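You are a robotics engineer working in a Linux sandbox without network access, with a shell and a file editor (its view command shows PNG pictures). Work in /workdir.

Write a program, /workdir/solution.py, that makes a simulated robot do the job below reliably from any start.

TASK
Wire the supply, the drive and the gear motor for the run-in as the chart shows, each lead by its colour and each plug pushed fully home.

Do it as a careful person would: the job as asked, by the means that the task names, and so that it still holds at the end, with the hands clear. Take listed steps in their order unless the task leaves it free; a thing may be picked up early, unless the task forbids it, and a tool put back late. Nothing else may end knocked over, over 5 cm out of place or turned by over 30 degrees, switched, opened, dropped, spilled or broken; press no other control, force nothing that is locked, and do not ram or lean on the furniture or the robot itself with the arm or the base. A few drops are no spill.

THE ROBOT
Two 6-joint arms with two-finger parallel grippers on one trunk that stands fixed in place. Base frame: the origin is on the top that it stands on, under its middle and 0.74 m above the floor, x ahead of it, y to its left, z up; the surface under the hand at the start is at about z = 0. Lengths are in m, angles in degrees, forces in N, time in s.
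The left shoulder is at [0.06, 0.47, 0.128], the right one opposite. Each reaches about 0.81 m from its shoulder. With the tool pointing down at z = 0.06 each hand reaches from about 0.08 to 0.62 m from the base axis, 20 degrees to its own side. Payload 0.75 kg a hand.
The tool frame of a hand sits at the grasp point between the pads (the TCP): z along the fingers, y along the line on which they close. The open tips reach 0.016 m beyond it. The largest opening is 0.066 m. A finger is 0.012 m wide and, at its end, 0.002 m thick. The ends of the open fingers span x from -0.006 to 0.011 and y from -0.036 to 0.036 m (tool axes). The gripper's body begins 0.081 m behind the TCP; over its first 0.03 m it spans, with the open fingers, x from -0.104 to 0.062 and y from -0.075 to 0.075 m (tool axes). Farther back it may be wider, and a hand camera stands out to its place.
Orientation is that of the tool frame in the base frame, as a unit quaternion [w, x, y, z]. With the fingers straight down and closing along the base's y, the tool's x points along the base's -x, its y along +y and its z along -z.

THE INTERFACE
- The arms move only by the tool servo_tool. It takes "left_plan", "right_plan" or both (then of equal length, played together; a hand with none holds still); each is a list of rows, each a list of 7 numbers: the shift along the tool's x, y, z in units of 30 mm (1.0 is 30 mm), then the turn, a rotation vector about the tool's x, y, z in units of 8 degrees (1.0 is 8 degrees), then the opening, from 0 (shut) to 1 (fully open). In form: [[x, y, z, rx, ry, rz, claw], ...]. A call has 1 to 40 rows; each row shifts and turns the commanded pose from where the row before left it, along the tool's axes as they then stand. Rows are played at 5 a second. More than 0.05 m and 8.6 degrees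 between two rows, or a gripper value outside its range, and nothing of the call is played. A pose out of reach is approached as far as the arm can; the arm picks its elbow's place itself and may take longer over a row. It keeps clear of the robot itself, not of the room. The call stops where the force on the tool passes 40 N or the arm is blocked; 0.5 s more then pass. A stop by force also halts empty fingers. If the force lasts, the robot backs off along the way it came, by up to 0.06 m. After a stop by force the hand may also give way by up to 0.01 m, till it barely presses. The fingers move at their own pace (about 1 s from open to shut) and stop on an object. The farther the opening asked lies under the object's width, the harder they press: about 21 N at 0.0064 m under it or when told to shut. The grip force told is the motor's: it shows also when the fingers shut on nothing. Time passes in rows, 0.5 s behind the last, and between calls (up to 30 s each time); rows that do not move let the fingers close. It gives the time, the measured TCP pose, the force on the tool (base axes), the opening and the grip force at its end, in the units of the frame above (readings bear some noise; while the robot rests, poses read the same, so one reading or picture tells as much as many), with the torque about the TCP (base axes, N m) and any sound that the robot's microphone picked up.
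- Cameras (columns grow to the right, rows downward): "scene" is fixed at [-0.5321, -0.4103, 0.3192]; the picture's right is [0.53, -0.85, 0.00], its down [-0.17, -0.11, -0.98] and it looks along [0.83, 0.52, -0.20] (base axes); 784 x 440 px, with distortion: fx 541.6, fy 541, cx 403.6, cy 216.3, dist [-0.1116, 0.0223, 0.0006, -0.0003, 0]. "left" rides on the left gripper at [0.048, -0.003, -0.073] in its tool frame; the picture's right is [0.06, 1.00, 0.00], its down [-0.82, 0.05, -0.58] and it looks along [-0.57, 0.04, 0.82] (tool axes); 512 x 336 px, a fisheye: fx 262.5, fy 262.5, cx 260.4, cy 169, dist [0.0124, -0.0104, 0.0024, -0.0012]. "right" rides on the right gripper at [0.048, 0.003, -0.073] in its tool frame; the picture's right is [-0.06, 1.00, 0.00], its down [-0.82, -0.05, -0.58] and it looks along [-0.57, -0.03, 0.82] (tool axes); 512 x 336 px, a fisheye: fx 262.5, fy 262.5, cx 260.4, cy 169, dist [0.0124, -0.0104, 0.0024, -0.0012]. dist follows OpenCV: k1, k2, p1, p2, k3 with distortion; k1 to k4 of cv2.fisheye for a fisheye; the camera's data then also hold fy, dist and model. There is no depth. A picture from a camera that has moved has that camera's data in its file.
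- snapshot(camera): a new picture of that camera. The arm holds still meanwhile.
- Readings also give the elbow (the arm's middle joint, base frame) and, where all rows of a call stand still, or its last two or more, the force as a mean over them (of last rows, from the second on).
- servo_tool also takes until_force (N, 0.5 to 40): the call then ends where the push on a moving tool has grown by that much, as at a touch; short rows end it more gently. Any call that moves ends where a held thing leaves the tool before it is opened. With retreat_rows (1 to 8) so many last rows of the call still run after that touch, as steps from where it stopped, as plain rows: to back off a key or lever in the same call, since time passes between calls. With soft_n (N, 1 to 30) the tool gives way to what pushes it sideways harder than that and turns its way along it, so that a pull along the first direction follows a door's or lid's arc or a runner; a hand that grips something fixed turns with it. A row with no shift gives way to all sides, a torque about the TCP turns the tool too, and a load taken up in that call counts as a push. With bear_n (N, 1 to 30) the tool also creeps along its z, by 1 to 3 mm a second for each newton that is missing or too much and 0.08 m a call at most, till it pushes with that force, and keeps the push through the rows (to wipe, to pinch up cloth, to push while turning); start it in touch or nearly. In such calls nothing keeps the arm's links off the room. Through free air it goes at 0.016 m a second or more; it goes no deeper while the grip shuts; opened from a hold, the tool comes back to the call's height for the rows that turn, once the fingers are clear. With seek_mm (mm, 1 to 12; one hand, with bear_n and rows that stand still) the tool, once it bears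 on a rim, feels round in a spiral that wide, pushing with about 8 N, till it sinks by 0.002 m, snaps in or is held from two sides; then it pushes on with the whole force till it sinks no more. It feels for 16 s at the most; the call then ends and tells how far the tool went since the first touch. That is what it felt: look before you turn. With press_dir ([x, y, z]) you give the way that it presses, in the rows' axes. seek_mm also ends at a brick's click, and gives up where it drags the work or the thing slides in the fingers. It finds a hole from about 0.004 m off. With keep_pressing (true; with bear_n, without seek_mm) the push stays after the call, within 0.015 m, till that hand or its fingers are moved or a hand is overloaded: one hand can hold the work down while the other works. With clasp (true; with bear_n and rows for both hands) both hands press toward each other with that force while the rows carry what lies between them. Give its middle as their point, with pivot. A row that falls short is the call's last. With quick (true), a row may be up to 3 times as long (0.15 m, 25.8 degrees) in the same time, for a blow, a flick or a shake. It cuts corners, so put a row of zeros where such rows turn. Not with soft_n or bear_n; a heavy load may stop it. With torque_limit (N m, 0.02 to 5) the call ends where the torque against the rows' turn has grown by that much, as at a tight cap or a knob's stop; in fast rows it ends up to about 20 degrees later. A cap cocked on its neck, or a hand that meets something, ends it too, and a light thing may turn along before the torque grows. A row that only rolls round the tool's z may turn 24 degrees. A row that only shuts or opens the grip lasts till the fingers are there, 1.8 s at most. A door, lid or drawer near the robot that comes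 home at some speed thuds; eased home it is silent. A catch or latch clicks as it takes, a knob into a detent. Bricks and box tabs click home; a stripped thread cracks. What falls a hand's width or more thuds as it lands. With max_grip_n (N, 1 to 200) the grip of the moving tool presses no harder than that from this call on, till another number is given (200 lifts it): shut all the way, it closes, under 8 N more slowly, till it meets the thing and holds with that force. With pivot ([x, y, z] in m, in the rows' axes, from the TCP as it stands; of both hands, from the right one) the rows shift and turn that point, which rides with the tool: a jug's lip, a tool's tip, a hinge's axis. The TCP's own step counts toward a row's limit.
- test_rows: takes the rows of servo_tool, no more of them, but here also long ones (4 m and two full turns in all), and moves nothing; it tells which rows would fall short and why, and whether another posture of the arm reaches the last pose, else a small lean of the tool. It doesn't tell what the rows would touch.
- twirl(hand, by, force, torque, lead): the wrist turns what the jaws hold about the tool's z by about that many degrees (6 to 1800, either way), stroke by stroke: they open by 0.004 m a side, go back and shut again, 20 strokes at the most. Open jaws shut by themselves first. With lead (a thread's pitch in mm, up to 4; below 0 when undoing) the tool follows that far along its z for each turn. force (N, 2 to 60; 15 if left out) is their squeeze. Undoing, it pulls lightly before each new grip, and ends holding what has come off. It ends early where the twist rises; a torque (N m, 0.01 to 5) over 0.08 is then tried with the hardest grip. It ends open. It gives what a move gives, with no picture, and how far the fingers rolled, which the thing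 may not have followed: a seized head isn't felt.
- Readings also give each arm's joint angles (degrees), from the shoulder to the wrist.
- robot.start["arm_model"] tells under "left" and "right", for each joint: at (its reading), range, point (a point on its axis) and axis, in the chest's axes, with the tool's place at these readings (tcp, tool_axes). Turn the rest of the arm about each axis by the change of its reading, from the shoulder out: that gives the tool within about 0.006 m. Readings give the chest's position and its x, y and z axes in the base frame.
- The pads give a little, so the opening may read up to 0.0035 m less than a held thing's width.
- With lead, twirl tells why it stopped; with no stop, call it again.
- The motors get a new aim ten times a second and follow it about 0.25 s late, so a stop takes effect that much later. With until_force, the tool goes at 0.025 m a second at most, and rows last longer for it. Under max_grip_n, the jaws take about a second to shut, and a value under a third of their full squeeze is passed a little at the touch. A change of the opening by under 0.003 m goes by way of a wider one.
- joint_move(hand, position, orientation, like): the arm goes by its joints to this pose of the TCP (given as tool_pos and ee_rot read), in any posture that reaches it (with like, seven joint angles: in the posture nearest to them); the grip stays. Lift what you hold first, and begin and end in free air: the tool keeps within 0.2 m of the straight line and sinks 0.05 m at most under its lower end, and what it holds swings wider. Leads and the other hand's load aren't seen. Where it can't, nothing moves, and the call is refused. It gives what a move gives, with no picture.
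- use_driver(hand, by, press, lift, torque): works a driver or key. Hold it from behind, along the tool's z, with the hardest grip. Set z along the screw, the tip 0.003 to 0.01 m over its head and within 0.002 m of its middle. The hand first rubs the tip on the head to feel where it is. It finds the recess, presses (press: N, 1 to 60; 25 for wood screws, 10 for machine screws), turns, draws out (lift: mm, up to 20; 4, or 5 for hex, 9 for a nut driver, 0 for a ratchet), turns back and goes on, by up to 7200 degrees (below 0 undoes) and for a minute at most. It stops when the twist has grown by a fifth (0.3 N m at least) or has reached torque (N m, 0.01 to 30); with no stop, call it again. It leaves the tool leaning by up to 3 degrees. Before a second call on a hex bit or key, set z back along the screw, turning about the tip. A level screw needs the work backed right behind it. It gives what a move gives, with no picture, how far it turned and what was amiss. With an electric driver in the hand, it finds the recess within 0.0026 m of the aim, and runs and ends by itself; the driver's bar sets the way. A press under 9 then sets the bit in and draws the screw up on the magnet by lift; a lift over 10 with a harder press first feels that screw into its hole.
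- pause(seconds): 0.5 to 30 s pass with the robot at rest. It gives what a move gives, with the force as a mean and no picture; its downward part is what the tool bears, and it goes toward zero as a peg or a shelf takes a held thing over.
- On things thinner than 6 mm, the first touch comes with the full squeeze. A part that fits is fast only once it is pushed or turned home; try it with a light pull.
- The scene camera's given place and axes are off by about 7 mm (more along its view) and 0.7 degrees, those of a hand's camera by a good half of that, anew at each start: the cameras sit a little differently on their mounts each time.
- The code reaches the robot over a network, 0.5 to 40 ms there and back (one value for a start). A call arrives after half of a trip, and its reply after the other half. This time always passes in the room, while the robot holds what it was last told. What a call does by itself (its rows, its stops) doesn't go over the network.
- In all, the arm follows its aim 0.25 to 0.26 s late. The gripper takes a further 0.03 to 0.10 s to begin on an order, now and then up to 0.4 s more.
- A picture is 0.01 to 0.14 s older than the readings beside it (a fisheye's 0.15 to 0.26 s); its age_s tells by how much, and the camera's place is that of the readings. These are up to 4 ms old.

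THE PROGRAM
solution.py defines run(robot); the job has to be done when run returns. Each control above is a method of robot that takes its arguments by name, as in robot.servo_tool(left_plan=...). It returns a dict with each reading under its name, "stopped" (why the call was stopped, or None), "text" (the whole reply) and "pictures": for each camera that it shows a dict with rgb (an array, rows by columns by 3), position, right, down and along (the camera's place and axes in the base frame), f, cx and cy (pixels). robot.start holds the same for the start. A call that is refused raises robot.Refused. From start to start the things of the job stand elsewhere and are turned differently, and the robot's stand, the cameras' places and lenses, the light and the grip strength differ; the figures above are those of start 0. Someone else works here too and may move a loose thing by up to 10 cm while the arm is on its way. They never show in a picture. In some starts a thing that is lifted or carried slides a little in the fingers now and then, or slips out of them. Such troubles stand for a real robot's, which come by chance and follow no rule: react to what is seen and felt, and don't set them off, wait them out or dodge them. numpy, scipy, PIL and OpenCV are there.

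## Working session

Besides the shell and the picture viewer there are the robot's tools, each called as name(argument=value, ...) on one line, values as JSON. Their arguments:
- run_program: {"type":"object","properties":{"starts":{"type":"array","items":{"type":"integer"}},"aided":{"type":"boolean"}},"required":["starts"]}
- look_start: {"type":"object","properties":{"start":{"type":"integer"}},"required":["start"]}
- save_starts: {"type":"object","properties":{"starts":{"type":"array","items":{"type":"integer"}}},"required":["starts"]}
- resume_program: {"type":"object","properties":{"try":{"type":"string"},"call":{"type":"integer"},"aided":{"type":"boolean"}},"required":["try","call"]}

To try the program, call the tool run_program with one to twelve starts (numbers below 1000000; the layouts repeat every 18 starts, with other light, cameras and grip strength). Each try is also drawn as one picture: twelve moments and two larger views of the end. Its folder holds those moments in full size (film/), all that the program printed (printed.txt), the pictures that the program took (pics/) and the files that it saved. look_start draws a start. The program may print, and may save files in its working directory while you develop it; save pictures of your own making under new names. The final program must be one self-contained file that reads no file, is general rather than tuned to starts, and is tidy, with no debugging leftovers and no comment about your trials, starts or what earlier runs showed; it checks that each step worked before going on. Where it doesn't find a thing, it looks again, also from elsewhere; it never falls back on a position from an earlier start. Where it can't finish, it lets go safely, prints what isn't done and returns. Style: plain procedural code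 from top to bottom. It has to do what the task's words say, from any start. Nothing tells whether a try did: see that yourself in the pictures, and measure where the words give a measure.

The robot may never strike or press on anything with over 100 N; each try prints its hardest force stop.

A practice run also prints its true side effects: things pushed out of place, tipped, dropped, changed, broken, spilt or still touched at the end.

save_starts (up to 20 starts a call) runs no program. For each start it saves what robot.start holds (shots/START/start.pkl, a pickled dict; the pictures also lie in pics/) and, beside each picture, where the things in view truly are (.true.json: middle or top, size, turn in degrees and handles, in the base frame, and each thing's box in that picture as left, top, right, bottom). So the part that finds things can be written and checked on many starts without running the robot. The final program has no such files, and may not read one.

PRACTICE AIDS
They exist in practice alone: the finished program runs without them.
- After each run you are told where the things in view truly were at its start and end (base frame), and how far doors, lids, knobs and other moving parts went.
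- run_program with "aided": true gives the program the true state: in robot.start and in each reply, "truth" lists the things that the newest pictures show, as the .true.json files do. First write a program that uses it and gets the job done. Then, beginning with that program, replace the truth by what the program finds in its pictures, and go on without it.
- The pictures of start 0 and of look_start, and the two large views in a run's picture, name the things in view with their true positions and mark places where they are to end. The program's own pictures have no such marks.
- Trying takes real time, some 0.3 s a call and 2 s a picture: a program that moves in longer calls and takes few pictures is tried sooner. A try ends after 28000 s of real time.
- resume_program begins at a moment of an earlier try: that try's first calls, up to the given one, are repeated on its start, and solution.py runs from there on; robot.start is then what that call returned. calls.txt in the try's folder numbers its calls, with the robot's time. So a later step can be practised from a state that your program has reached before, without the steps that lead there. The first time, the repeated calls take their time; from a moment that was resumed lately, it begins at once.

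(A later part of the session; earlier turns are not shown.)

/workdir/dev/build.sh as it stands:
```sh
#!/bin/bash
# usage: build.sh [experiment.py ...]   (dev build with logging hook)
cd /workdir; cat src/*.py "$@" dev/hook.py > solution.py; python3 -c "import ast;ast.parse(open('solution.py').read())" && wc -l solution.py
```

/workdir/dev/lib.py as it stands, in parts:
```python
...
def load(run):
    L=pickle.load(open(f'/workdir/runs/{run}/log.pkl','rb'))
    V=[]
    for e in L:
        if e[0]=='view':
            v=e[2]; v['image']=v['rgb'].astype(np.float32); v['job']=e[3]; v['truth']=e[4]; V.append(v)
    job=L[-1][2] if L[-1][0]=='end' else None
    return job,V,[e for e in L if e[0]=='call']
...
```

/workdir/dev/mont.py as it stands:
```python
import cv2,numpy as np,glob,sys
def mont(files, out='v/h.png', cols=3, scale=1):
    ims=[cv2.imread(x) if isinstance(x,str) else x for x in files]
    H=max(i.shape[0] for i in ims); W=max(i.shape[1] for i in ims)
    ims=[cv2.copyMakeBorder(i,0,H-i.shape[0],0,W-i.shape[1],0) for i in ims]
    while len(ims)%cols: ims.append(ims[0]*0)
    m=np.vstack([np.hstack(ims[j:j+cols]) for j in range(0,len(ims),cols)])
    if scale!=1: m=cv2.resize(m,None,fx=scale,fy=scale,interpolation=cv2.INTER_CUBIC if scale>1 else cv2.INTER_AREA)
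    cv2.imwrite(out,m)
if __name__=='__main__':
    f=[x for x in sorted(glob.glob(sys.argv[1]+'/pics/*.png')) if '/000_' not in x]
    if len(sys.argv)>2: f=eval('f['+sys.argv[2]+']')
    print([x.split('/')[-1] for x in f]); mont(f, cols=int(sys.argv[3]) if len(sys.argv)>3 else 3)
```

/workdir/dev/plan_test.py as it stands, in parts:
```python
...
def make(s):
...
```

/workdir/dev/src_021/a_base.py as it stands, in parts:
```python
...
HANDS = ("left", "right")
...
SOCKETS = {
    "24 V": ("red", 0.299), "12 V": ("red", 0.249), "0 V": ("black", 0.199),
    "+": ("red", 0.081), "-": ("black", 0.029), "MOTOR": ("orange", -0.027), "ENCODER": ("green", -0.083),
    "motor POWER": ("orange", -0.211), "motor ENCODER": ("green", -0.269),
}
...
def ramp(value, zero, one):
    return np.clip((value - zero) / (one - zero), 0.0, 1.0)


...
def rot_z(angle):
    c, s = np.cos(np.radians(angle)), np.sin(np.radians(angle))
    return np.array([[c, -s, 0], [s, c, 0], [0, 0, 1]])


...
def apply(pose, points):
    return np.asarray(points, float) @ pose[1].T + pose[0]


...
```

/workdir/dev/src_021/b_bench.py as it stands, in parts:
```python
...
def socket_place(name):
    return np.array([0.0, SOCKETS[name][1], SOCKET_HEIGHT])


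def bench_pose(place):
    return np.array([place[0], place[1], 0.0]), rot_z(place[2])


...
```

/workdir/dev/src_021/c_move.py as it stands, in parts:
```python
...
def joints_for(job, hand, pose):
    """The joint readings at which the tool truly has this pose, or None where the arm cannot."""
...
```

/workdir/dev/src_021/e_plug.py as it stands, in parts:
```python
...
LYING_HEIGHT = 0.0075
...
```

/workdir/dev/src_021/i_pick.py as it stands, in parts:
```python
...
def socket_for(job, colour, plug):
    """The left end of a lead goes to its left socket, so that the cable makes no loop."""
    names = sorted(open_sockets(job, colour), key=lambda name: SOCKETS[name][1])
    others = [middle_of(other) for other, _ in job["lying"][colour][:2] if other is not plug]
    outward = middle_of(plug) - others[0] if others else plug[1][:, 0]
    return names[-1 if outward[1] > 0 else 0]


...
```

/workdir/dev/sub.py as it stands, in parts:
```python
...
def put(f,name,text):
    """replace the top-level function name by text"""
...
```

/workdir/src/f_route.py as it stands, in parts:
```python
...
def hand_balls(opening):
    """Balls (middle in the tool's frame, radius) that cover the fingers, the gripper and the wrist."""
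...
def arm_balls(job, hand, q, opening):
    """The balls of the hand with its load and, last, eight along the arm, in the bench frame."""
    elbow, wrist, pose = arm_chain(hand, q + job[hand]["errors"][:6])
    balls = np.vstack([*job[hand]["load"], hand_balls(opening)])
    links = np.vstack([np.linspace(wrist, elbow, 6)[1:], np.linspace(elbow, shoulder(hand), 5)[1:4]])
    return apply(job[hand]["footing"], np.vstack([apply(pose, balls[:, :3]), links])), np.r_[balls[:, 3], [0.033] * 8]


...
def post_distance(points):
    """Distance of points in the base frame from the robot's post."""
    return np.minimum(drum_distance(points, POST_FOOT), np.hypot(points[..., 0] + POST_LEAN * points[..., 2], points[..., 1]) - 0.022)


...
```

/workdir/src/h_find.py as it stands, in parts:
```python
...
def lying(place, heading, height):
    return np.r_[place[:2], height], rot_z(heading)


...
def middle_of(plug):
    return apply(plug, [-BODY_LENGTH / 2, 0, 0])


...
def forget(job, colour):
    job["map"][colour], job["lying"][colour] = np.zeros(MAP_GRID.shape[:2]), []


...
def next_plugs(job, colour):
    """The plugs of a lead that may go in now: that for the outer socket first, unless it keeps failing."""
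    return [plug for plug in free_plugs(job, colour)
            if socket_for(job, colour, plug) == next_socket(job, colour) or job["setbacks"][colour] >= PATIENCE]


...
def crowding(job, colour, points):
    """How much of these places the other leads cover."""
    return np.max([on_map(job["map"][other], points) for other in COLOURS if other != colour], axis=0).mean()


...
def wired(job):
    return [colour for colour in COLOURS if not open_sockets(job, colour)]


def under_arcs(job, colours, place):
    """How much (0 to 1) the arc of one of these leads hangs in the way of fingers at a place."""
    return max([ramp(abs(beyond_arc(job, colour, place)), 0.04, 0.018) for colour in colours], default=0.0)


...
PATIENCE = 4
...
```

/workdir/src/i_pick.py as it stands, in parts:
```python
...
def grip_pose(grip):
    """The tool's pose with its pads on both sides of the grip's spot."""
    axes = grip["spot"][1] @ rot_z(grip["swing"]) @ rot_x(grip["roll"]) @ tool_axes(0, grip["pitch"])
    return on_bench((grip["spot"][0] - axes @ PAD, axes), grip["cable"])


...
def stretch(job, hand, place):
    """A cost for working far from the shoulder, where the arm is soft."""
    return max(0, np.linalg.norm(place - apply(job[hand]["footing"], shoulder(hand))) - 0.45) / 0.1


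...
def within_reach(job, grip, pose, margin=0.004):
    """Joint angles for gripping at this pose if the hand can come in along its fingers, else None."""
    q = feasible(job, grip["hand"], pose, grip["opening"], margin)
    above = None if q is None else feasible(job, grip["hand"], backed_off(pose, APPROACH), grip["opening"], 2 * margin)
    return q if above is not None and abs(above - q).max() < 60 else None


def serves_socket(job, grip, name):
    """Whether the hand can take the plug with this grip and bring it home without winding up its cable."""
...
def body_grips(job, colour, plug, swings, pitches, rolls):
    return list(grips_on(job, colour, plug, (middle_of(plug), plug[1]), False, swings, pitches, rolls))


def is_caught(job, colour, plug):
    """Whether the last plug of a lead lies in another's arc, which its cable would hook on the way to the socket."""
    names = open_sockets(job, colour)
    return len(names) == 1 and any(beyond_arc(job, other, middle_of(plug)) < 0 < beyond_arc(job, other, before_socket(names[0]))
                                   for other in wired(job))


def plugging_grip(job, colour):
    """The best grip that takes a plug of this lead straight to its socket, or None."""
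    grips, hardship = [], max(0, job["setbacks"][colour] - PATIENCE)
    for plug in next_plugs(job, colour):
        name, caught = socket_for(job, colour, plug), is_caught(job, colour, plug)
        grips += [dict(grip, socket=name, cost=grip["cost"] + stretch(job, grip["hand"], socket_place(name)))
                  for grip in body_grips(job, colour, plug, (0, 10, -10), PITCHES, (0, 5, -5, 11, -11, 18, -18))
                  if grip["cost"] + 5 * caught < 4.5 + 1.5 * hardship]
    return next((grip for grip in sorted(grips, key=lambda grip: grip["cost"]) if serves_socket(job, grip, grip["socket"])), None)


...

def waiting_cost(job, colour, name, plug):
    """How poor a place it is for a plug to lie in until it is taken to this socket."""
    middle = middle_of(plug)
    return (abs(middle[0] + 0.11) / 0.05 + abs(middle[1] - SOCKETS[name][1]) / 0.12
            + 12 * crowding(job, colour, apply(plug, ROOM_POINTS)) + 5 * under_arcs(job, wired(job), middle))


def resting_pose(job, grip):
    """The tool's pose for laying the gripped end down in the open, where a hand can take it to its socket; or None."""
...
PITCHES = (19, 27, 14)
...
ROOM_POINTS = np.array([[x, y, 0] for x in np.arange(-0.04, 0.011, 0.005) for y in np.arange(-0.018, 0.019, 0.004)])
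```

```bash
cd /workdir; export OMP_NUM_THREADS=1; cat dev/sub.py; python3 - <<'E'
import sys; sys.path.insert(0,'dev')
from sub import *
put('src/i_pick.py','plugging_grip','''def plugging_grip(job, colour):
    """The best grip that takes a plug of this lead straight to its socket, or None."""
    grips, dearest = [], 4.5 + 1.5 * max(0, job["setbacks"][colour] - PATIENCE)
    for plug in next_plugs(job, colour):
        name = socket_for(job, colour, plug)
        for grip in body_grips(job, colour, plug, (0, 8, -8, 16, -16), PITCHES, (0, 5, -5, 11, -11, 18, -18)):
            cost = grip["cost"] + stretch(job, grip["hand"], socket_place(name)) + 5 * is_caught(job, colour, plug)
            grips += [dict(grip, socket=name, cost=cost)] * (cost < dearest)
    return next((grip for grip in sorted(grips, key=lambda grip: grip["cost"]) if serves_socket(job, grip, grip["socket"])), None)
''')
E
sed -i 's/grips += \[dict(grip, socket=name, cost=cost)\] \* (cost < dearest)/if cost < dearest:\n                grips.append(dict(grip, socket=name, cost=cost))/' src/i_pick.py; time timeout 550 python3 dev/plan_test.py "range(6)" 2>&1 | cut -c1-170
```

```text
def sub(f,*pairs):
    f='/workdir/'+f; s=open(f).read()
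    for a,b in zip(pairs[::2],pairs[1::2]):
        assert a in s,(f,a)
        s=s.replace(a,b)
    open(f,'w').write(s)
def put(f,name,text):
    """replace the top-level function name by text"""
    import re
    f='/workdir/'+f; s=open(f).read()
    a=s.index('def %s('%name); m=re.search(r'\n\n\n(?=\S)',s[a:]); b=a+m.start() if m else len(s.rstrip('\n'))
    text=text.strip('\n')
    s=s[:a]+text+s[b:] if text else s[:a]+s[b+3:]
    open(f,'w').write(s)
--- layout 0
   right green motor ENCODER body [-0.138 -0.223] -88 swing/pitch/roll 0 19 -5 open 0.031 cost 0.4
         pull to [-0.07  -0.289  0.24 ] 45 end [-0.189  0.128] -> [-0.133 -0.091] 108
   right green ENCODER body [-0.133 -0.091] 85 swing/pitch/roll 0 19 0 open 0.031 cost 0.0
   right orange motor POWER body [-0.208 -0.178] -98 swing/pitch/roll 0 19 -18 open 0.031 cost 1.4
         pull to [-0.07  -0.271  0.09 ] 45 end [-0.153  0.161] -> [-0.144  0.041] 103
   left orange None body [-0.144  0.041] 85 swing/pitch/roll -38 10 10 open 0.042 cost 3.1
         lay [-0.08 -0.03] 0
   right orange MOTOR body [-0.08 -0.03] 0 swing/pitch/roll 0 19 0 open 0.031 cost 0.2
   left red 24 V body [-0.054  0.334] 79 swing/pitch/roll 0 19 -11 open 0.031 cost 0.5
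         pull to [-0.1    0.379  0.14 ] 45 end [-0.123 -0.019] -> [-0.111  0.08 ] -92
   left red + body [-0.111  0.08 ] -85 swing/pitch/roll 0 19 0 open 0.031 cost 0.0
   left black 0 V body [-0.045  0.223] 78 swing/pitch/roll -8 27 -11 open 0.033 cost 1.5
         pull to [-0.13   0.199  0.265] 45 end [-0.052 -0.131] -> [-0.085  0.043] -74
   left black - body [-0.085  0.042] -85 swing/pitch/roll 0 19 5 open 0.031 cost 0.7
--- layout 1
   left red 24 V body [-0.171  0.218] 98 swing/pitch/roll -8 19 11 open 0.033 cost 1.1
         pull to [-0.1    0.399  0.09 ] 45 end [-0.124 -0.137] -> [-0.127  0.079] -95
   left red + body [-0.127  0.079] -85 swing/pitch/roll 0 19 0 open 0.031 cost 0.4
   right orange motor POWER body [-0.105 -0.233] -92 swing/pitch/roll 0 19 0 open 0.031 cost 0.0
         pull to [-0.1   -0.311  0.165] 45 end [-0.094  0.12 ] -> [-0.097 -0.028] 89
   right orange MOTOR body [-0.097 -0.027] 85 swing/pitch/roll 0 19 0 open 0.031 cost 0.0
   right green motor ENCODER body [-0.082 -0.301] -98 swing/pitch/roll 16 27 0 open 0.036 cost 1.5
         pull to [-0.13  -0.269  0.265] 45 end [-0.017  0.049] -> [-0.071 -0.117] 69
   right green ENCODER body [-0.071 -0.117] 85 swing/pitch/roll 0 19 0 open 0.031 cost 0.0
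   left black 0 V body [-0.048  0.173] 90 swing/pitch/roll -8 14 -11 open 0.033 cost 1.3
         pull to [-0.13   0.199  0.265] 45 end [-0.041 -0.182] -> [-0.085  0.043] -74
   right black - body [-0.085  0.042] -85 swing/pitch/roll 0 14 0 open 0.031 cost 0.9
--- layout 2
   right green motor ENCODER body [-0.208 -0.089] -95 swing/pitch/roll 16 19 -11 open 0.036 cost 2.3
         pull to [-0.07  -0.289  0.24 ] 45 end [-0.175  0.267] -> [-0.125 -0.089] 105
   right green ENCODER body [-0.125 -0.089] 85 swing/pitch/roll 0 19 0 open 0.031 cost 0.0
   right orange motor POWER body [-0.043 -0.216] -83 swing/pitch/roll 0 14 11 open 0.031 cost 0.8
         pull to [-0.1   -0.231  0.24 ] 45 end [-0.086  0.137] -> [-0.086 -0.024] 86
   right orange MOTOR body [-0.086 -0.024] 85 swing/pitch/roll 0 19 0 open 0.031 cost 0.0
   left black 0 V body [-0.067  0.272] 93 swing/pitch/roll -16 19 -5 open 0.036 cost 1.2
         pull to [-0.13   0.199  0.265] 45 end [-0.02  -0.083] -> [-0.065  0.05 ] -67
   right black - body [-0.065  0.05 ] -85 swing/pitch/roll 0 19 5 open 0.031 cost 0.8
   left red 24 V body [-0.121  0.332] 91 swing/pitch/roll 0 19 5 open 0.031 cost 0.1
         pull to [-0.07   0.379  0.19 ] 45 end [-0.116 -0.027] -> [-0.106  0.117] -98
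   left red + body [-0.106  0.117] -85 swing/pitch/roll 0 19 0 open 0.031 cost 0.4
--- layout 3
   right green motor ENCODER body [-0.178 -0.207] -90 swing/pitch/roll 8 19 -5 open 0.033 cost 1.0
         pull to [-0.07  -0.289  0.24 ] 45 end [-0.178  0.15 ] -> [-0.132 -0.091] 107
   right green ENCODER body [-0.132 -0.091] 85 swing/pitch/roll 0 19 0 open 0.031 cost 0.0
   right orange motor POWER body [-0.109 -0.29 ] -100 swing/pitch/roll 0 19 -5 open 0.031 cost 0.4
         pull to [-0.1   -0.211  0.09 ] 45 end [-0.023  0.049] -> [-0.027  0.034] 73
   right orange None body [-0.027  0.035] 85 swing/pitch/roll -20 25 -20 open 0.037 cost 4.2
         lay [-0.08 -0.03] 90
   right orange MOTOR body [-0.08 -0.03] 90 swing/pitch/roll 0 19 -5 open 0.031 cost 0.1
   left black 0 V body [-0.06   0.254] 90 swing/pitch/roll -16 27 -5 open 0.036 cost 1.6
         pull to [-0.13   0.199  0.265] 45 end [-0.057 -0.103] -> [-0.086  0.042] -74
   right black - body [-0.086  0.042] -85 swing/pitch/roll 0 19 0 open 0.031 cost 0.6
   left red 24 V body [-0.101  0.345] 87 swing/pitch/roll 0 19 0 open 0.031 cost 0.0
         pull to [-0.07   0.379  0.19 ] 45 end [-0.119 -0.013] -> [-0.106  0.117] -98
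   left red + body [-0.106  0.117] -85 swing/pitch/roll 0 19 0 open 0.031 cost 0.4
--- layout 4
   left red 24 V body [-0.171  0.186] 85 swing/pitch/roll 0 19 11 open 0.031 cost 0.5
         pull to [-0.07   0.299  0.24 ] 45 end [-0.205 -0.171] -> [-0.138  0.103] -109
   left red + body [-0.138  0.102] -85 swing/pitch/roll 0 19 0 open 0.031 cost 0.1
   right green motor ENCODER body [-0.083 -0.308] -77 swing/pitch/roll 0 27 0 open 0.031 cost 0.4
         pull to [-0.07  -0.289  0.24 ] 45 end [-0.161  0.041] -> [-0.127 -0.089] 106
   right green ENCODER body [-0.127 -0.089] 85 swing/pitch/roll 0 19 0 open 0.031 cost 0.0
   right orange motor POWER body [-0.066 -0.175] -77 swing/pitch/roll 0 19 5 open 0.031 cost 0.1
         pull to [-0.13  -0.331  0.115] 45 end [-0.101  0.176] -> [-0.103 -0.021] 85
   right orange MOTOR body [-0.103 -0.021] 85 swing/pitch/roll 0 19 0 open 0.031 cost 0.1
   left black 0 V body [-0.058  0.185] 95 swing/pitch/roll -16 19 -5 open 0.036 cost 1.2
         pull to [-0.13   0.199  0.265] 45 end [-0.03  -0.173] -> [-0.081  0.044] -72
   left black - body [-0.08   0.044] -85 swing/pitch/roll 0 19 5 open 0.031 cost 0.9
--- layout 5
   left red 24 V body [-0.095  0.315] 83 swing/pitch/roll 0 19 0 open 0.031 cost 0.0
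         pull to [-0.1    0.399  0.09 ] 45 end [-0.134 -0.018] -> [-0.125  0.079] -94
   left red + body [-0.125  0.079] -85 swing/pitch/roll 0 19 0 open 0.031 cost 0.5
   right green motor ENCODER body [-0.173 -0.145] -87 swing/pitch/roll 8 19 -5 open 0.033 cost 1.0
         pull to [-0.07  -0.289  0.24 ] 45 end [-0.193  0.212] -> [-0.13 -0.09] 107
   right green ENCODER body [-0.13 -0.09] 85 swing/pitch/roll 0 19 0 open 0.031 cost 0.0
   right orange motor POWER body [-0.102 -0.137] -91 swing/pitch/roll 0 19 -5 open 0.031 cost 3.0
         pull to [-0.13  -0.231  0.24 ] 45 end [-0.027  0.192] -> [-0.08  -0.029] 76
   right orange MOTOR body [-0.08  -0.029] 85 swing/pitch/roll 0 19 0 open 0.031 cost 0.0
   left black 0 V body [-0.052  0.166] 92 swing/pitch/roll -8 14 -5 open 0.033 cost 0.9
         pull to [-0.13   0.199  0.265] 45 end [-0.041 -0.191] -> [-0.086  0.042] -74
   right black - body [-0.086  0.042] -85 swing/pitch/roll 0 14 0 open 0.031 cost 0.8
real	0m16.545s
user	0m15.889s
sys	0m0.179s
```

```bash
cd /workdir; export OMP_NUM_THREADS=1; time timeout 550 python3 dev/plan_test.py "range(6,18)" 2>&1 | grep -v "pull to" | sed 's/swing\/pitch\/roll//' | cut -c1-110
```

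```text
--- layout 6
   right green motor ENCODER body [-0.211 -0.217] -97  16 19 -11 open 0.036 cost 2.3
   right green None body [-0.159 -0.054] 85  -142 -5 0 open 0.042 cost 3.3
         lay [-0.1  -0.12] 90
   right green ENCODER body [-0.1  -0.12] 90  0 19 0 open 0.031 cost 0.0
   left red 24 V body [-0.098  0.212] 82  0 19 0 open 0.031 cost 0.0
   left red + body [-0.12   0.076] -85  0 19 0 open 0.031 cost 0.0
   right orange motor POWER body [-0.066 -0.224] -84  0 19 5 open 0.031 cost 0.1
   right orange MOTOR body [-0.091 -0.03 ] 85  0 19 0 open 0.031 cost 0.6
   left black 0 V body [-0.062  0.209] 92  -16 27 -5 open 0.036 cost 1.6
   left black - body [-0.087  0.042] -85  0 19 5 open 0.031 cost 0.4
--- layout 7
   left red 24 V body [-0.124  0.239] 87  0 19 5 open 0.031 cost 0.1
   left red + body [-0.132  0.08 ] -85  0 19 0 open 0.031 cost 0.3
   right orange motor POWER body [-0.136 -0.205] -119  0 19 -18 open 0.031 cost 1.4
   right orange MOTOR body [-0.104 -0.027] 85  0 19 0 open 0.031 cost 0.0
   right green motor ENCODER body [-0.203 -0.125] -93  8 19 -11 open 0.033 cost 1.8
   right green ENCODER body [-0.112 -0.232] 85  0 19 0 open 0.031 cost 0.1
   left black 0 V body [-0.074  0.246] 97  -16 19 -5 open 0.036 cost 2.2
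   right black - body [-0.056  0.027] -85  8 19 11 open 0.033 cost 1.7
--- layout 8
   right green motor ENCODER body [-0.207 -0.069] -95  16 19 -11 open 0.036 cost 2.3
   right green ENCODER body [-0.114 -0.112] 85  0 19 0 open 0.031 cost 0.0
   right orange motor POWER body [-0.077 -0.211] -86  0 19 0 open 0.031 cost 0.0
   right orange MOTOR body [-0.108 -0.024] 85  0 19 0 open 0.031 cost 0.0
   left black None body [-0.039  0.275] 91  180 10 20 open 0.031 cost 1.8
         lay [-0.08  0.18] 90
   left red 24 V body [-0.159  0.191] 93  -8 19 5 open 0.033 cost 0.6
   left red + body [-0.122  0.082] -85  0 19 0 open 0.031 cost 0.8
   left black 0 V body [-0.08  0.18] 90  0 19 0 open 0.031 cost 0.0
   right black - body [-0.059  0.026] -85  8 19 11 open 0.033 cost 1.3
--- layout 9
   left red 24 V body [-0.127  0.16 ] 67  0 19 0 open 0.031 cost 0.0
   left red None body [-0.147  0.088] -85  142 -5 0 open 0.042 cost 3.3
         lay [-0.1   0.15] -90
   left red + body [-0.1   0.15] -90  0 19 0 open 0.031 cost 0.4
   right green motor ENCODER body [-0.17  -0.182] -93  0 19 -11 open 0.031 cost 1.3
   right green ENCODER body [-0.149 -0.018] 85  0 19 0 open 0.031 cost 0.0
   right orange motor POWER body [-0.135 -0.27 ] -97  0 19 -5 open 0.031 cost 1.2
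   right orange MOTOR body [-0.045 -0.03 ] 85  0 14 -11 open 0.031 cost 0.8
   left black 0 V body [-0.06   0.215] 79  -8 19 -5 open 0.033 cost 0.6
   right black - body [-0.114  0.021] -85  0 19 0 open 0.031 cost 0.3
--- layout 10
   left red 24 V body [-0.11   0.295] 90  0 19 5 open 0.031 cost 0.1
   left red + body [-0.113  0.078] -85  0 19 0 open 0.031 cost 0.5
   left black 0 V body [-0.07   0.224] 97  -16 19 -5 open 0.036 cost 1.2
   right black - body [-0.082  0.043] -85  0 19 5 open 0.031 cost 0.7
   (in way)   right orange None cable [-0.028 -0.218] 90  0 0 -20 open 0.020 cost 3.4
         lay [-0.08 -0.21] -90
   right green motor ENCODER body [-0.173 -0.119] -90  8 19 -5 open 0.033 cost 1.0
   right green ENCODER body [-0.12  -0.087] 85  0 19 0 open 0.031 cost 0.0
   right orange motor POWER body [-0.08 -0.21] -90  0 19 0 open 0.031 cost 0.0
   right orange MOTOR body [-0.06  -0.035] 85  0 19 -11 open 0.031 cost 0.5
--- layout 11
   right red None body [-0.129  0.243] 79  180 10 0 open 0.031 cost 1.0
         lay [-0.12  0.27] 0
   right red 24 V body [-0.12  0.27] 0  0 14 0 open 0.031 cost 1.1
   right red + body [-0.144  0.091] -85  0 19 -5 open 0.031 cost 2.9
   NO GRIP orange
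   NO GRIP orange
   right black None body [-0.05   0.156] 93  -160 10 10 open 0.037 cost 2.6
         lay [-0.1   0.21] 0
   right black 0 V body [-0.1   0.21] 0  0 14 0 open 0.024 cost 3.9
   NO GRIP black
   NO GRIP black
   NO GRIP black
   NO GRIP black
   NO GRIP black
   NO GRIP black
   NO GRIP black
   NO GRIP orange
   NO GRIP black
   NO GRIP orange
   NO GRIP orange
   NO GRIP green
   NO GRIP green
--- layout 12
   right green motor ENCODER body [-0.148 -0.218] -86  0 19 -5 open 0.031 cost 0.4
   right green ENCODER body [-0.13 -0.09] 85  0 19 0 open 0.031 cost 0.0
   left red 24 V body [-0.054  0.317] 75  0 19 -11 open 0.031 cost 0.5
   left red + body [-0.121  0.079] -85  0 19 0 open 0.031 cost 0.6
   right orange motor POWER body [-0.088 -0.193] -91  0 19 0 open 0.031 cost 0.0
   right orange MOTOR body [-0.064 -0.034] 85  0 14 -5 open 0.031 cost 0.4
   left black None cable [-0.03   0.136] 90  180 0 10 open 0.020 cost 2.1
         lay [-0.08  0.18] 90
   left black 0 V body [-0.08  0.18] 90  0 19 0 open 0.031 cost 0.0
   right black - body [-0.092  0.041] -85  0 19 0 open 0.031 cost 0.5
--- layout 13
   right green motor ENCODER body [-0.167 -0.144] -84  0 19 -5 open 0.031 cost 0.4
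   right green ENCODER body [-0.148 -0.08 ] 85  0 19 0 open 0.031 cost 0.0
   left red 24 V body [-0.132  0.228] 92  0 19 11 open 0.031 cost 0.5
   left red + body [-0.108  0.196] -85  0 19 0 open 0.031 cost 0.2
   right orange motor POWER body [-0.097 -0.204] -89  0 19 0 open 0.031 cost 0.5
   right orange MOTOR body [-0.106 -0.02 ] 85  0 19 0 open 0.031 cost 0.0
   left black 0 V body [-0.055  0.154] 93  -16 19 -11 open 0.036 cost 1.6
   right black - body [-0.083  0.043] -85  0 19 5 open 0.031 cost 1.0
--- layout 14
   right green motor ENCODER body [-0.172 -0.204] -85  8 19 -5 open 0.033 cost 1.0
   right green ENCODER body [-0.142 -0.074] 85  0 19 0 open 0.031 cost 0.0
   right orange motor POWER body [-0.099 -0.173] -89  0 19 0 open 0.031 cost 0.0
   right orange MOTOR body [-0.103 -0.01 ] 85  0 19 0 open 0.031 cost 0.5
   left black 0 V body [-0.061  0.254] 94  -16 19 -11 open 0.036 cost 1.6
   left black - body [-0.048  0.039] -85  0 19 11 open 0.031 cost 1.1
   left red 24 V body [-0.105  0.363] 95  0 19 5 open 0.031 cost 0.1
   left red + body [-0.078  0.081] -85  0 19 0 open 0.031 cost 0.0
--- layout 15
   left red 24 V body [-0.175  0.232] 89  0 19 11 open 0.031 cost 0.5
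   NO GRIP red
   NO GRIP red
   NO GRIP red
   NO GRIP red
   NO GRIP red
   NO GRIP red
   NO GRIP red
   NO GRIP red
   NO GRIP red
   NO GRIP red
   right orange motor POWER body [-0.113 -0.108] -90  0 19 -5 open 0.031 cost 0.1
   right orange MOTOR body [-0.105 -0.027] 85  0 19 0 open 0.031 cost 0.0
   right green motor ENCODER body [-0.097 -0.285] -99  0 19 -5 open 0.031 cost 0.4
   right green ENCODER body [-0.082 -0.113] 85  0 19 0 open 0.031 cost 0.0
   left black None body [-0.034  0.207] 88  180 10 20 open 0.031 cost 1.8
         lay [-0.08  0.18] 90
   left black 0 V body [-0.08  0.18] 90  0 19 0 open 0.031 cost 0.0
   right black - body [-0.09   0.041] -85  0 19 0 open 0.031 cost 0.4
--- layout 16
   left red 24 V body [-0.056  0.368] 88  -8 19 -11 open 0.033 cost 1.1
   left red + body [-0.073  0.079] -85  0 19 5 open 0.031 cost 0.8
   right orange motor POWER body [-0.104 -0.179] -91  0 19 -5 open 0.031 cost 0.1
   right orange MOTOR body [-0.101 -0.027] 85  0 19 0 open 0.031 cost 0.0
   right green motor ENCODER body [-0.095 -0.295] -100  0 27 0 open 0.031 cost 0.4
   right green ENCODER body [-0.078 -0.115] 85  0 19 0 open 0.031 cost 0.0
   left black 0 V body [-0.037  0.162] 76  0 14 -11 open 0.031 cost 0.8
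   right black - body [-0.09   0.041] -85  0 19 0 open 0.031 cost 0.4
--- layout 17
   left red 24 V body [-0.121  0.218] 69  0 19 0 open 0.031 cost 0.0
   left red + body [-0.135  0.15 ] -85  0 19 0 open 0.031 cost 0.0
   right orange motor POWER body [-0.055 -0.27 ] -94  16 19 11 open 0.036 cost 1.6
   right orange MOTOR body [-0.033 -0.027] 85  0 19 -18 open 0.031 cost 1.8
   right green motor ENCODER body [-0.194 -0.28 ] -94  16 19 -5 open 0.036 cost 1.5
   right green ENCODER body [-0.117 -0.233] 85  0 19 0 open 0.031 cost 0.0
   left black None body [-0.036  0.207] 86  180 10 20 open 0.031 cost 1.8
         lay [-0.08  0.18] 90
   left black 0 V body [-0.08  0.18] 90  0 19 0 open 0.031 cost 0.0
   left black - body [-0.086  0.021] -85  0 19 0 open 0.031 cost 0.7
real	2m2.256s
user	2m0.838s
sys	0m0.920s
```

```bash
cd /workdir; export OMP_NUM_THREADS=1; timeout 550 python3 dev/plan_test.py "[15,11]" 2>&1 | uniq | sed 's/swing\/pitch\/roll//' | cut -c1-130; python3 - <<'E'
import pickle,numpy as np
np.set_printoptions(precision=3,suppress=True)
L=pickle.load(open('/workdir/dev/layouts.pkl','rb'))
for s in (11,15):
    print(L[s][0]); 
    for c,v in L[s][1].items(): print(c,[(p[:2],round(h)) for p,h in v])
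E
```

```text
--- layout 15
   left red 24 V body [-0.175  0.232] 89  0 19 11 open 0.031 cost 0.5
         pull to [-0.1    0.399  0.09 ] 45 end [-0.185 -0.127] -> [-0.16   0.084] -101
   NO GRIP red
   right orange motor POWER body [-0.113 -0.108] -90  0 19 -5 open 0.031 cost 0.1
         pull to [-0.1   -0.311  0.165] 45 end [-0.106  0.246] -> [-0.105 -0.028] 91
   right orange MOTOR body [-0.105 -0.027] 85  0 19 0 open 0.031 cost 0.0
   right green motor ENCODER body [-0.097 -0.285] -99  0 19 -5 open 0.031 cost 0.4
         pull to [-0.13  -0.269  0.265] 45 end [-0.035  0.068] -> [-0.082 -0.113] 73
   right green ENCODER body [-0.082 -0.113] 85  0 19 0 open 0.031 cost 0.0
   left black None body [-0.034  0.207] 88  180 10 20 open 0.031 cost 1.8
         lay [-0.08  0.18] 90
   left black 0 V body [-0.08  0.18] 90  0 19 0 open 0.031 cost 0.0
         pull to [-0.13   0.199  0.265] 45 end [-0.05  -0.152] -> [-0.09   0.041] -76
   right black - body [-0.09   0.041] -85  0 19 0 open 0.031 cost 0.4
--- layout 11
   right red None body [-0.129  0.243] 79  180 10 0 open 0.031 cost 1.0
         lay [-0.12  0.27] 0
   right red 24 V body [-0.12  0.27] 0  0 14 0 open 0.031 cost 1.1
         pull to [-0.07   0.319  0.215] 0 end [-0.198 -0.109] -> [-0.144  0.091] -108
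   right red + body [-0.144  0.091] -85  0 19 -5 open 0.031 cost 2.9
   NO GRIP orange
   right black None body [-0.05   0.156] 93  -160 10 10 open 0.037 cost 2.6
         lay [-0.1   0.21] 0
   right black 0 V body [-0.1   0.21] 0  0 14 0 open 0.024 cost 3.9
         pull to [-0.13   0.339  0.09 ] 0 end [-0.029 -0.201] -> [-0.07   0.024] -79
   NO GRIP black
   NO GRIP orange
   NO GRIP black
   NO GRIP orange
   NO GRIP green
[   0.417    0.008 -180.025]
red [(array([-0.129,  0.244]), 79), (array([-0.198, -0.109]), -101)]
black [(array([-0.05 ,  0.157]), 93), (array([-0.029, -0.202]), -87)]
orange [(array([-0.089,  0.174]), 82), (array([-0.134, -0.178]), -99)]
green [(array([-0.176,  0.058]), 106), (array([-0.065, -0.278]), -75)]
[ 0.24  -0.065 -0.603]
red [(array([-0.182,  0.231]), 89), (array([-0.189, -0.129]), -91)]
black [(array([-0.041,  0.207]), 88), (array([-0.053, -0.153]), -91)]
orange [(array([-0.114,  0.245]), 90), (array([-0.117, -0.11 ]), -90)]
green [(array([-0.041,  0.068]), 81), (array([-0.099, -0.287]), -99)]
```

```bash
cd /workdir; ls shots/11 shots/11/pics; cat dev/lib.py
```

```text
shots/11:
pics
start.pkl

shots/11/pics:
000_left.json
000_left.png
000_left.true.json
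000_right.json
000_right.png
000_right.true.json
000_scene.json
000_scene.png
000_scene.true.json
import sys,pickle,time,glob,json
sys.path.insert(0,'/workdir/dev')
from mont import mont
exec(''.join(open(f).read() for f in sorted(glob.glob('/workdir/src/*.py'))))
note=print
np.set_printoptions(precision=3,suppress=True,linewidth=200)
def load(run):
    L=pickle.load(open(f'/workdir/runs/{run}/log.pkl','rb'))
    V=[]
    for e in L:
        if e[0]=='view':
            v=e[2]; v['image']=v['rgb'].astype(np.float32); v['job']=e[3]; v['truth']=e[4]; V.append(v)
    job=L[-1][2] if L[-1][0]=='end' else None
    return job,V,[e for e in L if e[0]=='call']
def crop(v,c,w,h=None,size=500,gain=1.0):
    h=h or w; S=size/(2*w); o=np.array(c,float)-[w,h]
    im=cv2.warpAffine(np.clip(v['rgb'][...,::-1]*float(gain),0,255).astype(np.uint8),np.array([[S,0,-o[0]*S],[0,S,-o[1]*S]]),(size,int(size*h/w)),flags=cv2.INTER_CUBIC)
    def dots(P,col,r=1):
        for p in np.atleast_2d(P): cv2.circle(im,tuple(np.round((p-o)*S).astype(int).tolist()),r,col,-1)
    return im,dots
def label(im,t): cv2.putText(im,str(t),(5,20),0,0.6,(0,255,255),2); return im
def recal(job,V):
    """redo the start-up calibration on logged views"""
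    job['bench']=job['rough bench'].copy(); job['views']=[]
    for h in HANDS: job[h]['errors']=np.zeros(18); job[h]['fingers']=None
    assume_bench(job,job['rough bench'])
    for h in HANDS:
        vs=[]
        for v in V:
            if v['hand']!=h: continue
            known=sum(len(w['discs']) for w in vs)>=6
            v['open']=finger_distance(job,v); v['discs']=disc_edges(v,camera_of(job,v),16 if known else 45); vs.append(v); job['views'].append(v)
            if 2<len(vs)<9: job[h]['fingers']=finger_edges(job,vs)
            if len(vs)<9: calibrate(job)
        for v in vs: v['open']=finger_distance(job,v); v['discs']=disc_edges(v,camera_of(job,v),6)
        calibrate(job)
def wobbled(job,v,s=0.3):
    if not v['discs']: return np.zeros(6)
    return least_squares(lambda w: disc_misses(v,camera_of(job,dict(v,q=v['q']+w)),v['discs'])/0.4+job[v['hand']]['errors'][17]/0.4,np.zeros(6),np.zeros(6),np.full(6,s))
def aims(job0,C,hand):
    """commanded joint angles after each call, from a known command"""
    pose=forward(hand,job0[hand]['aim']); out=[]; job={h:{} for h in HANDS}
    for c in C:
        if c[2]=='servo_tool' and hand+'_plan' in c[3]:
            for r in c[3][hand+'_plan']: pose=compose(pose,(np.array(r[:3])*0.03,turn(np.array(r[3:6])*8)))
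            take_reading(job,c[4]); out.append((c[1],inverse(hand,pose),job[hand]['q'].copy(),c[4]))
    return out
TOT={'red':0.054,'black':0.054,'orange':0.050,'green':0.053}
def draw_map(job,spots=False,S=1.5):
    im=np.full(MAP_GRID.shape[:2]+(3,),235.)
    BG={'red':(0,0,220),'black':(0,0,0),'orange':(0,140,255),'green':(0,160,0)}
    for c in COLOURS: a=job['map'][c][...,None]; im=im*(1-a)+a*BG[c]
    im=cv2.resize(im[::-1,::-1].astype(np.uint8),None,fx=S,fy=S); H,W=im.shape[:2]
    P=lambda p:(int(W-1-(p[1]-MAP_GRID[0,0,1])/MAP_CELL*S),int(H-1-(p[0]-MAP_GRID[0,0,0])/MAP_CELL*S))
    for b in BOXES: cv2.rectangle(im,P(b[0]),P(b[1]),(150,150,150))
    for c in COLOURS:
        for p,s in job['lying'][c]: cv2.arrowedLine(im,P(middle_of(p)),P(apply(p,[0.02,0,0])),(255,0,255),1,tipLength=0.3); cv2.putText(im,'%s%d'%(c[0],s*100),P(apply(p,[0.02,0,0])),0,0.4,(255,0,0))
        if spots:
            for p,s in cable_spots(job,c): cv2.line(im,P(apply(p,[0,.005,0])),P(apply(p,[0,-.005,0])),(255,200,0))
    return im

def show_held(pose):
    pose = compose((np.zeros(3), tool_axes(0)), pose)
    return (pose[0] * 1000).round(1), Rotation.from_matrix(pose[1]).as_euler('ZYX', degrees=True).round(1)
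def show_grip(g):
    return g['hand'], g['colour'], g['socket'], 'cable' if g['cable'] else 'body', g['spot'][0][:2].round(3), round(heading_of(g['spot'])), 'swing/pitch/roll', g['swing'], g['pitch'], g['roll'], 'open %.3f cost %.1f' % (g['opening'], g['cost'])
def at_truth(job,v,t,half=0.035,size=360,gain=1.2):
    p=apply(invert(camera_of(job,v)),apply(invert(bench_pose(job['bench'])),t['centre']))
    return crop(v,project(v,p),half/np.linalg.norm(p)*v['f'],size=size,gain=gain)
```

View /workdir/shots/11/pics/000_scene.png

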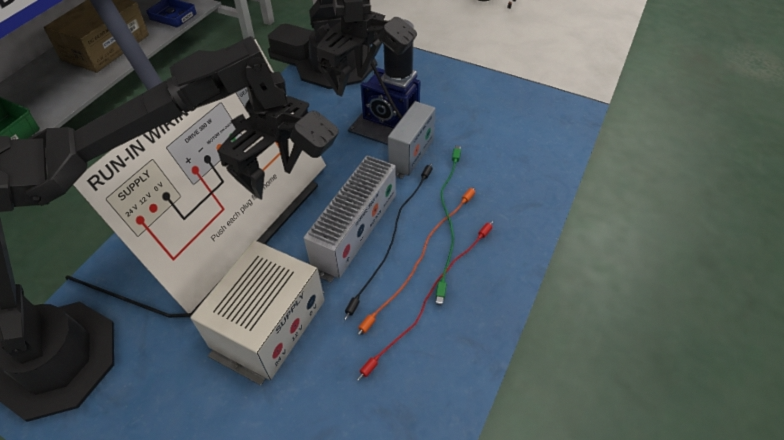

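View /workdir/shots/15/pics/000_scene.png

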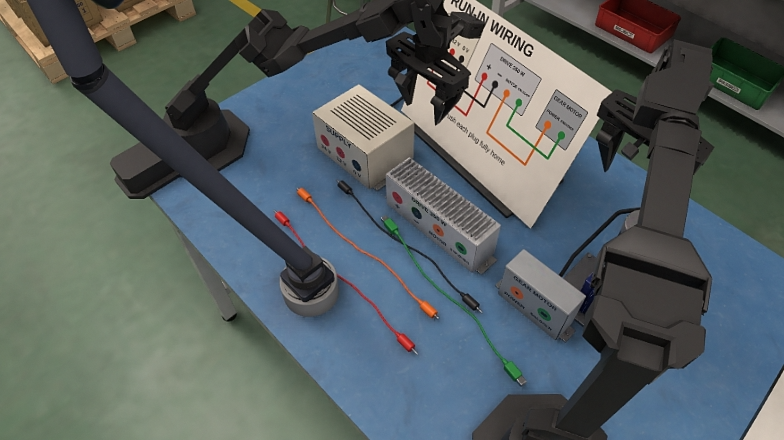

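```bash
cd /workdir; export OMP_NUM_THREADS=1; cat > /tmp/t.py <<'E'
import sys; sys.path.insert(0,'/workdir/dev')
from plan_test import *
job=make(15); forget(job,'red'); job['plugged'].append('24 V')
e=np.array([-0.16,0.084,0]); p=lying(e+rot_z(-85)[:,0]*0.015,-85,LYING_HEIGHT); job['lying']['red']=[(p,1)]
def parts(job, hand, q, opening):
    points, radii = arm_balls(job, hand, q, opening)
    other, in_base = HANDS[hand == "left"], apply(bench_pose(job["bench"]), points)
    d=post_distance(in_base) - np.r_[np.maximum(radii[:-8], 0.023), [0.075] * 8]
    return d.min().round(3), d.argmin(), in_base[d.argmin()], ((points[:, 2] - radii)[radii > 0.02].min() - 0.012).round(3)
for g in body_grips(job,'red',p,(0,),(19,),(0,10,-10,20,-20)):
    if g['hand']=='left':
        q=joints_for(job,'left',grip_pose(g)); print(g['roll'],g['cost'],g['opening'],q, None if q is None else parts(job,'left',q,g['opening']), within_reach(job,g,grip_pose(g)) is not None, resting_pose(job,g) is not None)
print(hand_balls(0.031))
E
timeout 300 python3 /tmp/t.py
```

```text
0 0.13383901880798688 0.031 [ 88.619  18.209 110.223  -2.185  32.622   5.262] (np.float64(-0.02), np.int64(9), array([0.051, 0.022, 0.031]), np.float64(0.048)) False True
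10 0.5765120880017909 0.031 [ 93.785  18.959 109.374 -21.204  35.88   22.648] (np.float64(-0.024), np.int64(9), array([0.047, 0.022, 0.028]), np.float64(0.048)) False True
-10 0.5741278292859036 0.031 [ 83.393  18.305 110.453  18.255  33.58  -13.62 ] (np.float64(-0.016), np.int64(8), array([0.057, 0.019, 0.022]), np.float64(0.048)) False True
20 1.9098307576086555 0.031 [ 98.727  20.879 108.074 -35.917  41.854  35.602] (np.float64(-0.028), np.int64(9), array([0.043, 0.021, 0.025]), np.float64(0.046)) False True
-20 1.904640219924565 0.031 [ 78.282  19.614 110.209  35.722  37.974 -29.55 ] (np.float64(-0.014), np.int64(6), array([0.061, 0.01 , 0.016]), np.float64(0.046)) False True
[[-0.004  0.017  0.014  0.002]
 [ 0.004  0.017  0.014  0.002]
 [ 0.001  0.021  0.002  0.007]
 [ 0.     0.024 -0.013  0.011]
 [-0.001  0.028 -0.032  0.016]
 [ 0.     0.026 -0.055  0.02 ]
 [-0.004 -0.017  0.014  0.002]
 [ 0.004 -0.017  0.014  0.002]
 [ 0.001 -0.021  0.002  0.007]
 [ 0.    -0.024 -0.013  0.011]
 [-0.001 -0.028 -0.032  0.016]
 [ 0.    -0.026 -0.055  0.02 ]
 [ 0.    -0.055 -0.1    0.025]
 [ 0.    -0.02  -0.1    0.025]
 [ 0.     0.02  -0.1    0.025]
 [ 0.     0.055 -0.1    0.025]
 [-0.08   0.    -0.11   0.032]
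 [-0.045  0.    -0.11   0.032]
 [ 0.04   0.    -0.11   0.032]
 [ 0.048  0.    -0.085  0.024]
 [ 0.     0.    -0.145  0.04 ]
 [ 0.     0.    -0.2    0.04 ]]
```

```bash
cd /workdir; export OMP_NUM_THREADS=1; python3 - <<'E'
import sys; sys.path.insert(0,'dev')
from sub import *
put('src/i_pick.py','waiting_cost','''def waiting_cost(job, colour, name, plug):
    """How poor a place it is for a plug to lie in until it is taken to this socket."""
    middle = middle_of(plug)
    by_post = ramp(post_distance(apply(bench_pose(job["bench"]), middle)), 0.08, 0.05)
    return (abs(middle[0] + 0.11) / 0.05 + abs(middle[1] - SOCKETS[name][1]) / 0.12 + 3 * by_post
            + 12 * crowding(job, colour, apply(plug, ROOM_POINTS)) + 5 * under_arcs(job, wired(job), middle))
''')
E
timeout 550 python3 dev/plan_test.py "[15,9,6]" 2>&1 | uniq | sed 's/swing\/pitch\/roll//' | cut -c1-130; dev/build.sh
```

```text
--- layout 15
   left red 24 V body [-0.175  0.232] 89  0 19 11 open 0.031 cost 0.5
         pull to [-0.1    0.319  0.265] 45 end [-0.185 -0.127] -> [-0.138  0.161] -104
   left red + body [-0.138  0.161] -85  0 19 0 open 0.031 cost 0.4
   right orange motor POWER body [-0.113 -0.108] -90  0 19 -5 open 0.031 cost 0.1
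         pull to [-0.1   -0.311  0.165] 45 end [-0.106  0.246] -> [-0.105 -0.028] 91
   right orange MOTOR body [-0.105 -0.027] 85  0 19 0 open 0.031 cost 0.0
   right green motor ENCODER body [-0.097 -0.285] -99  0 19 -5 open 0.031 cost 0.4
         pull to [-0.13  -0.269  0.265] 45 end [-0.035  0.068] -> [-0.082 -0.113] 73
   right green ENCODER body [-0.082 -0.113] 85  0 19 0 open 0.031 cost 0.0
   left black None body [-0.034  0.207] 88  180 10 20 open 0.031 cost 1.8
         lay [-0.08  0.18] 90
   left black 0 V body [-0.08  0.18] 90  0 19 0 open 0.031 cost 0.0
         pull to [-0.13   0.199  0.265] 45 end [-0.05  -0.152] -> [-0.09   0.041] -76
   right black - body [-0.09   0.041] -85  0 19 0 open 0.031 cost 0.4
--- layout 9
   left red 24 V body [-0.127  0.16 ] 67  0 19 0 open 0.031 cost 0.0
         pull to [-0.07   0.299  0.265] 45 end [-0.214 -0.182] -> [-0.119  0.144] -107
   left red + body [-0.119  0.144] -85  0 19 0 open 0.031 cost 0.4
   right green motor ENCODER body [-0.17  -0.182] -93  0 19 -11 open 0.031 cost 1.3
         pull to [-0.1   -0.329  0.165] 45 end [-0.178  0.171] -> [-0.152 -0.05 ] 101
   right green ENCODER body [-0.152 -0.05 ] 85  0 19 0 open 0.031 cost 0.0
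   right orange motor POWER body [-0.135 -0.27 ] -97  0 19 -5 open 0.031 cost 1.2
         pull to [-0.1   -0.231  0.24 ] 45 end [-0.024  0.046] -> [-0.045 -0.031] 75
   right orange MOTOR body [-0.045 -0.03 ] 85  0 14 -11 open 0.031 cost 0.8
   left black 0 V body [-0.06   0.215] 79  -8 19 -5 open 0.033 cost 0.6
         pull to [-0.07   0.299  0.115] 45 end [-0.143 -0.132] -> [-0.118 -0.008] -99
   right black - body [-0.118 -0.009] -85  0 19 -5 open 0.031 cost 0.4
--- layout 6
   right green motor ENCODER body [-0.211 -0.217] -97  16 19 -11 open 0.036 cost 2.3
         pull to [-0.07  -0.349  0.265] 45 end [-0.169  0.139] -> [-0.118 -0.193] 107
   right green ENCODER body [-0.118 -0.193] 85  0 19 0 open 0.031 cost 0.0
   left red 24 V body [-0.098  0.212] 82  0 19 0 open 0.031 cost 0.0
         pull to [-0.1    0.359  0.165] 45 end [-0.14  -0.145] -> [-0.12   0.076] -94
   left red + body [-0.12   0.076] -85  0 19 0 open 0.031 cost 0.0
   right orange motor POWER body [-0.066 -0.224] -84  0 19 5 open 0.031 cost 0.1
         pull to [-0.1   -0.351  0.09 ] 45 end [-0.094  0.128] -> [-0.091 -0.03 ] 88
   right orange MOTOR body [-0.091 -0.03 ] 85  0 19 0 open 0.031 cost 0.6
   left black 0 V body [-0.062  0.209] 92  -16 27 -5 open 0.036 cost 1.6
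         pull to [-0.13   0.199  0.265] 45 end [-0.05 -0.15] -> [-0.087  0.042] -75
   left black - body [-0.087  0.042] -85  0 19 5 open 0.031 cost 0.4
1762 solution.py
```

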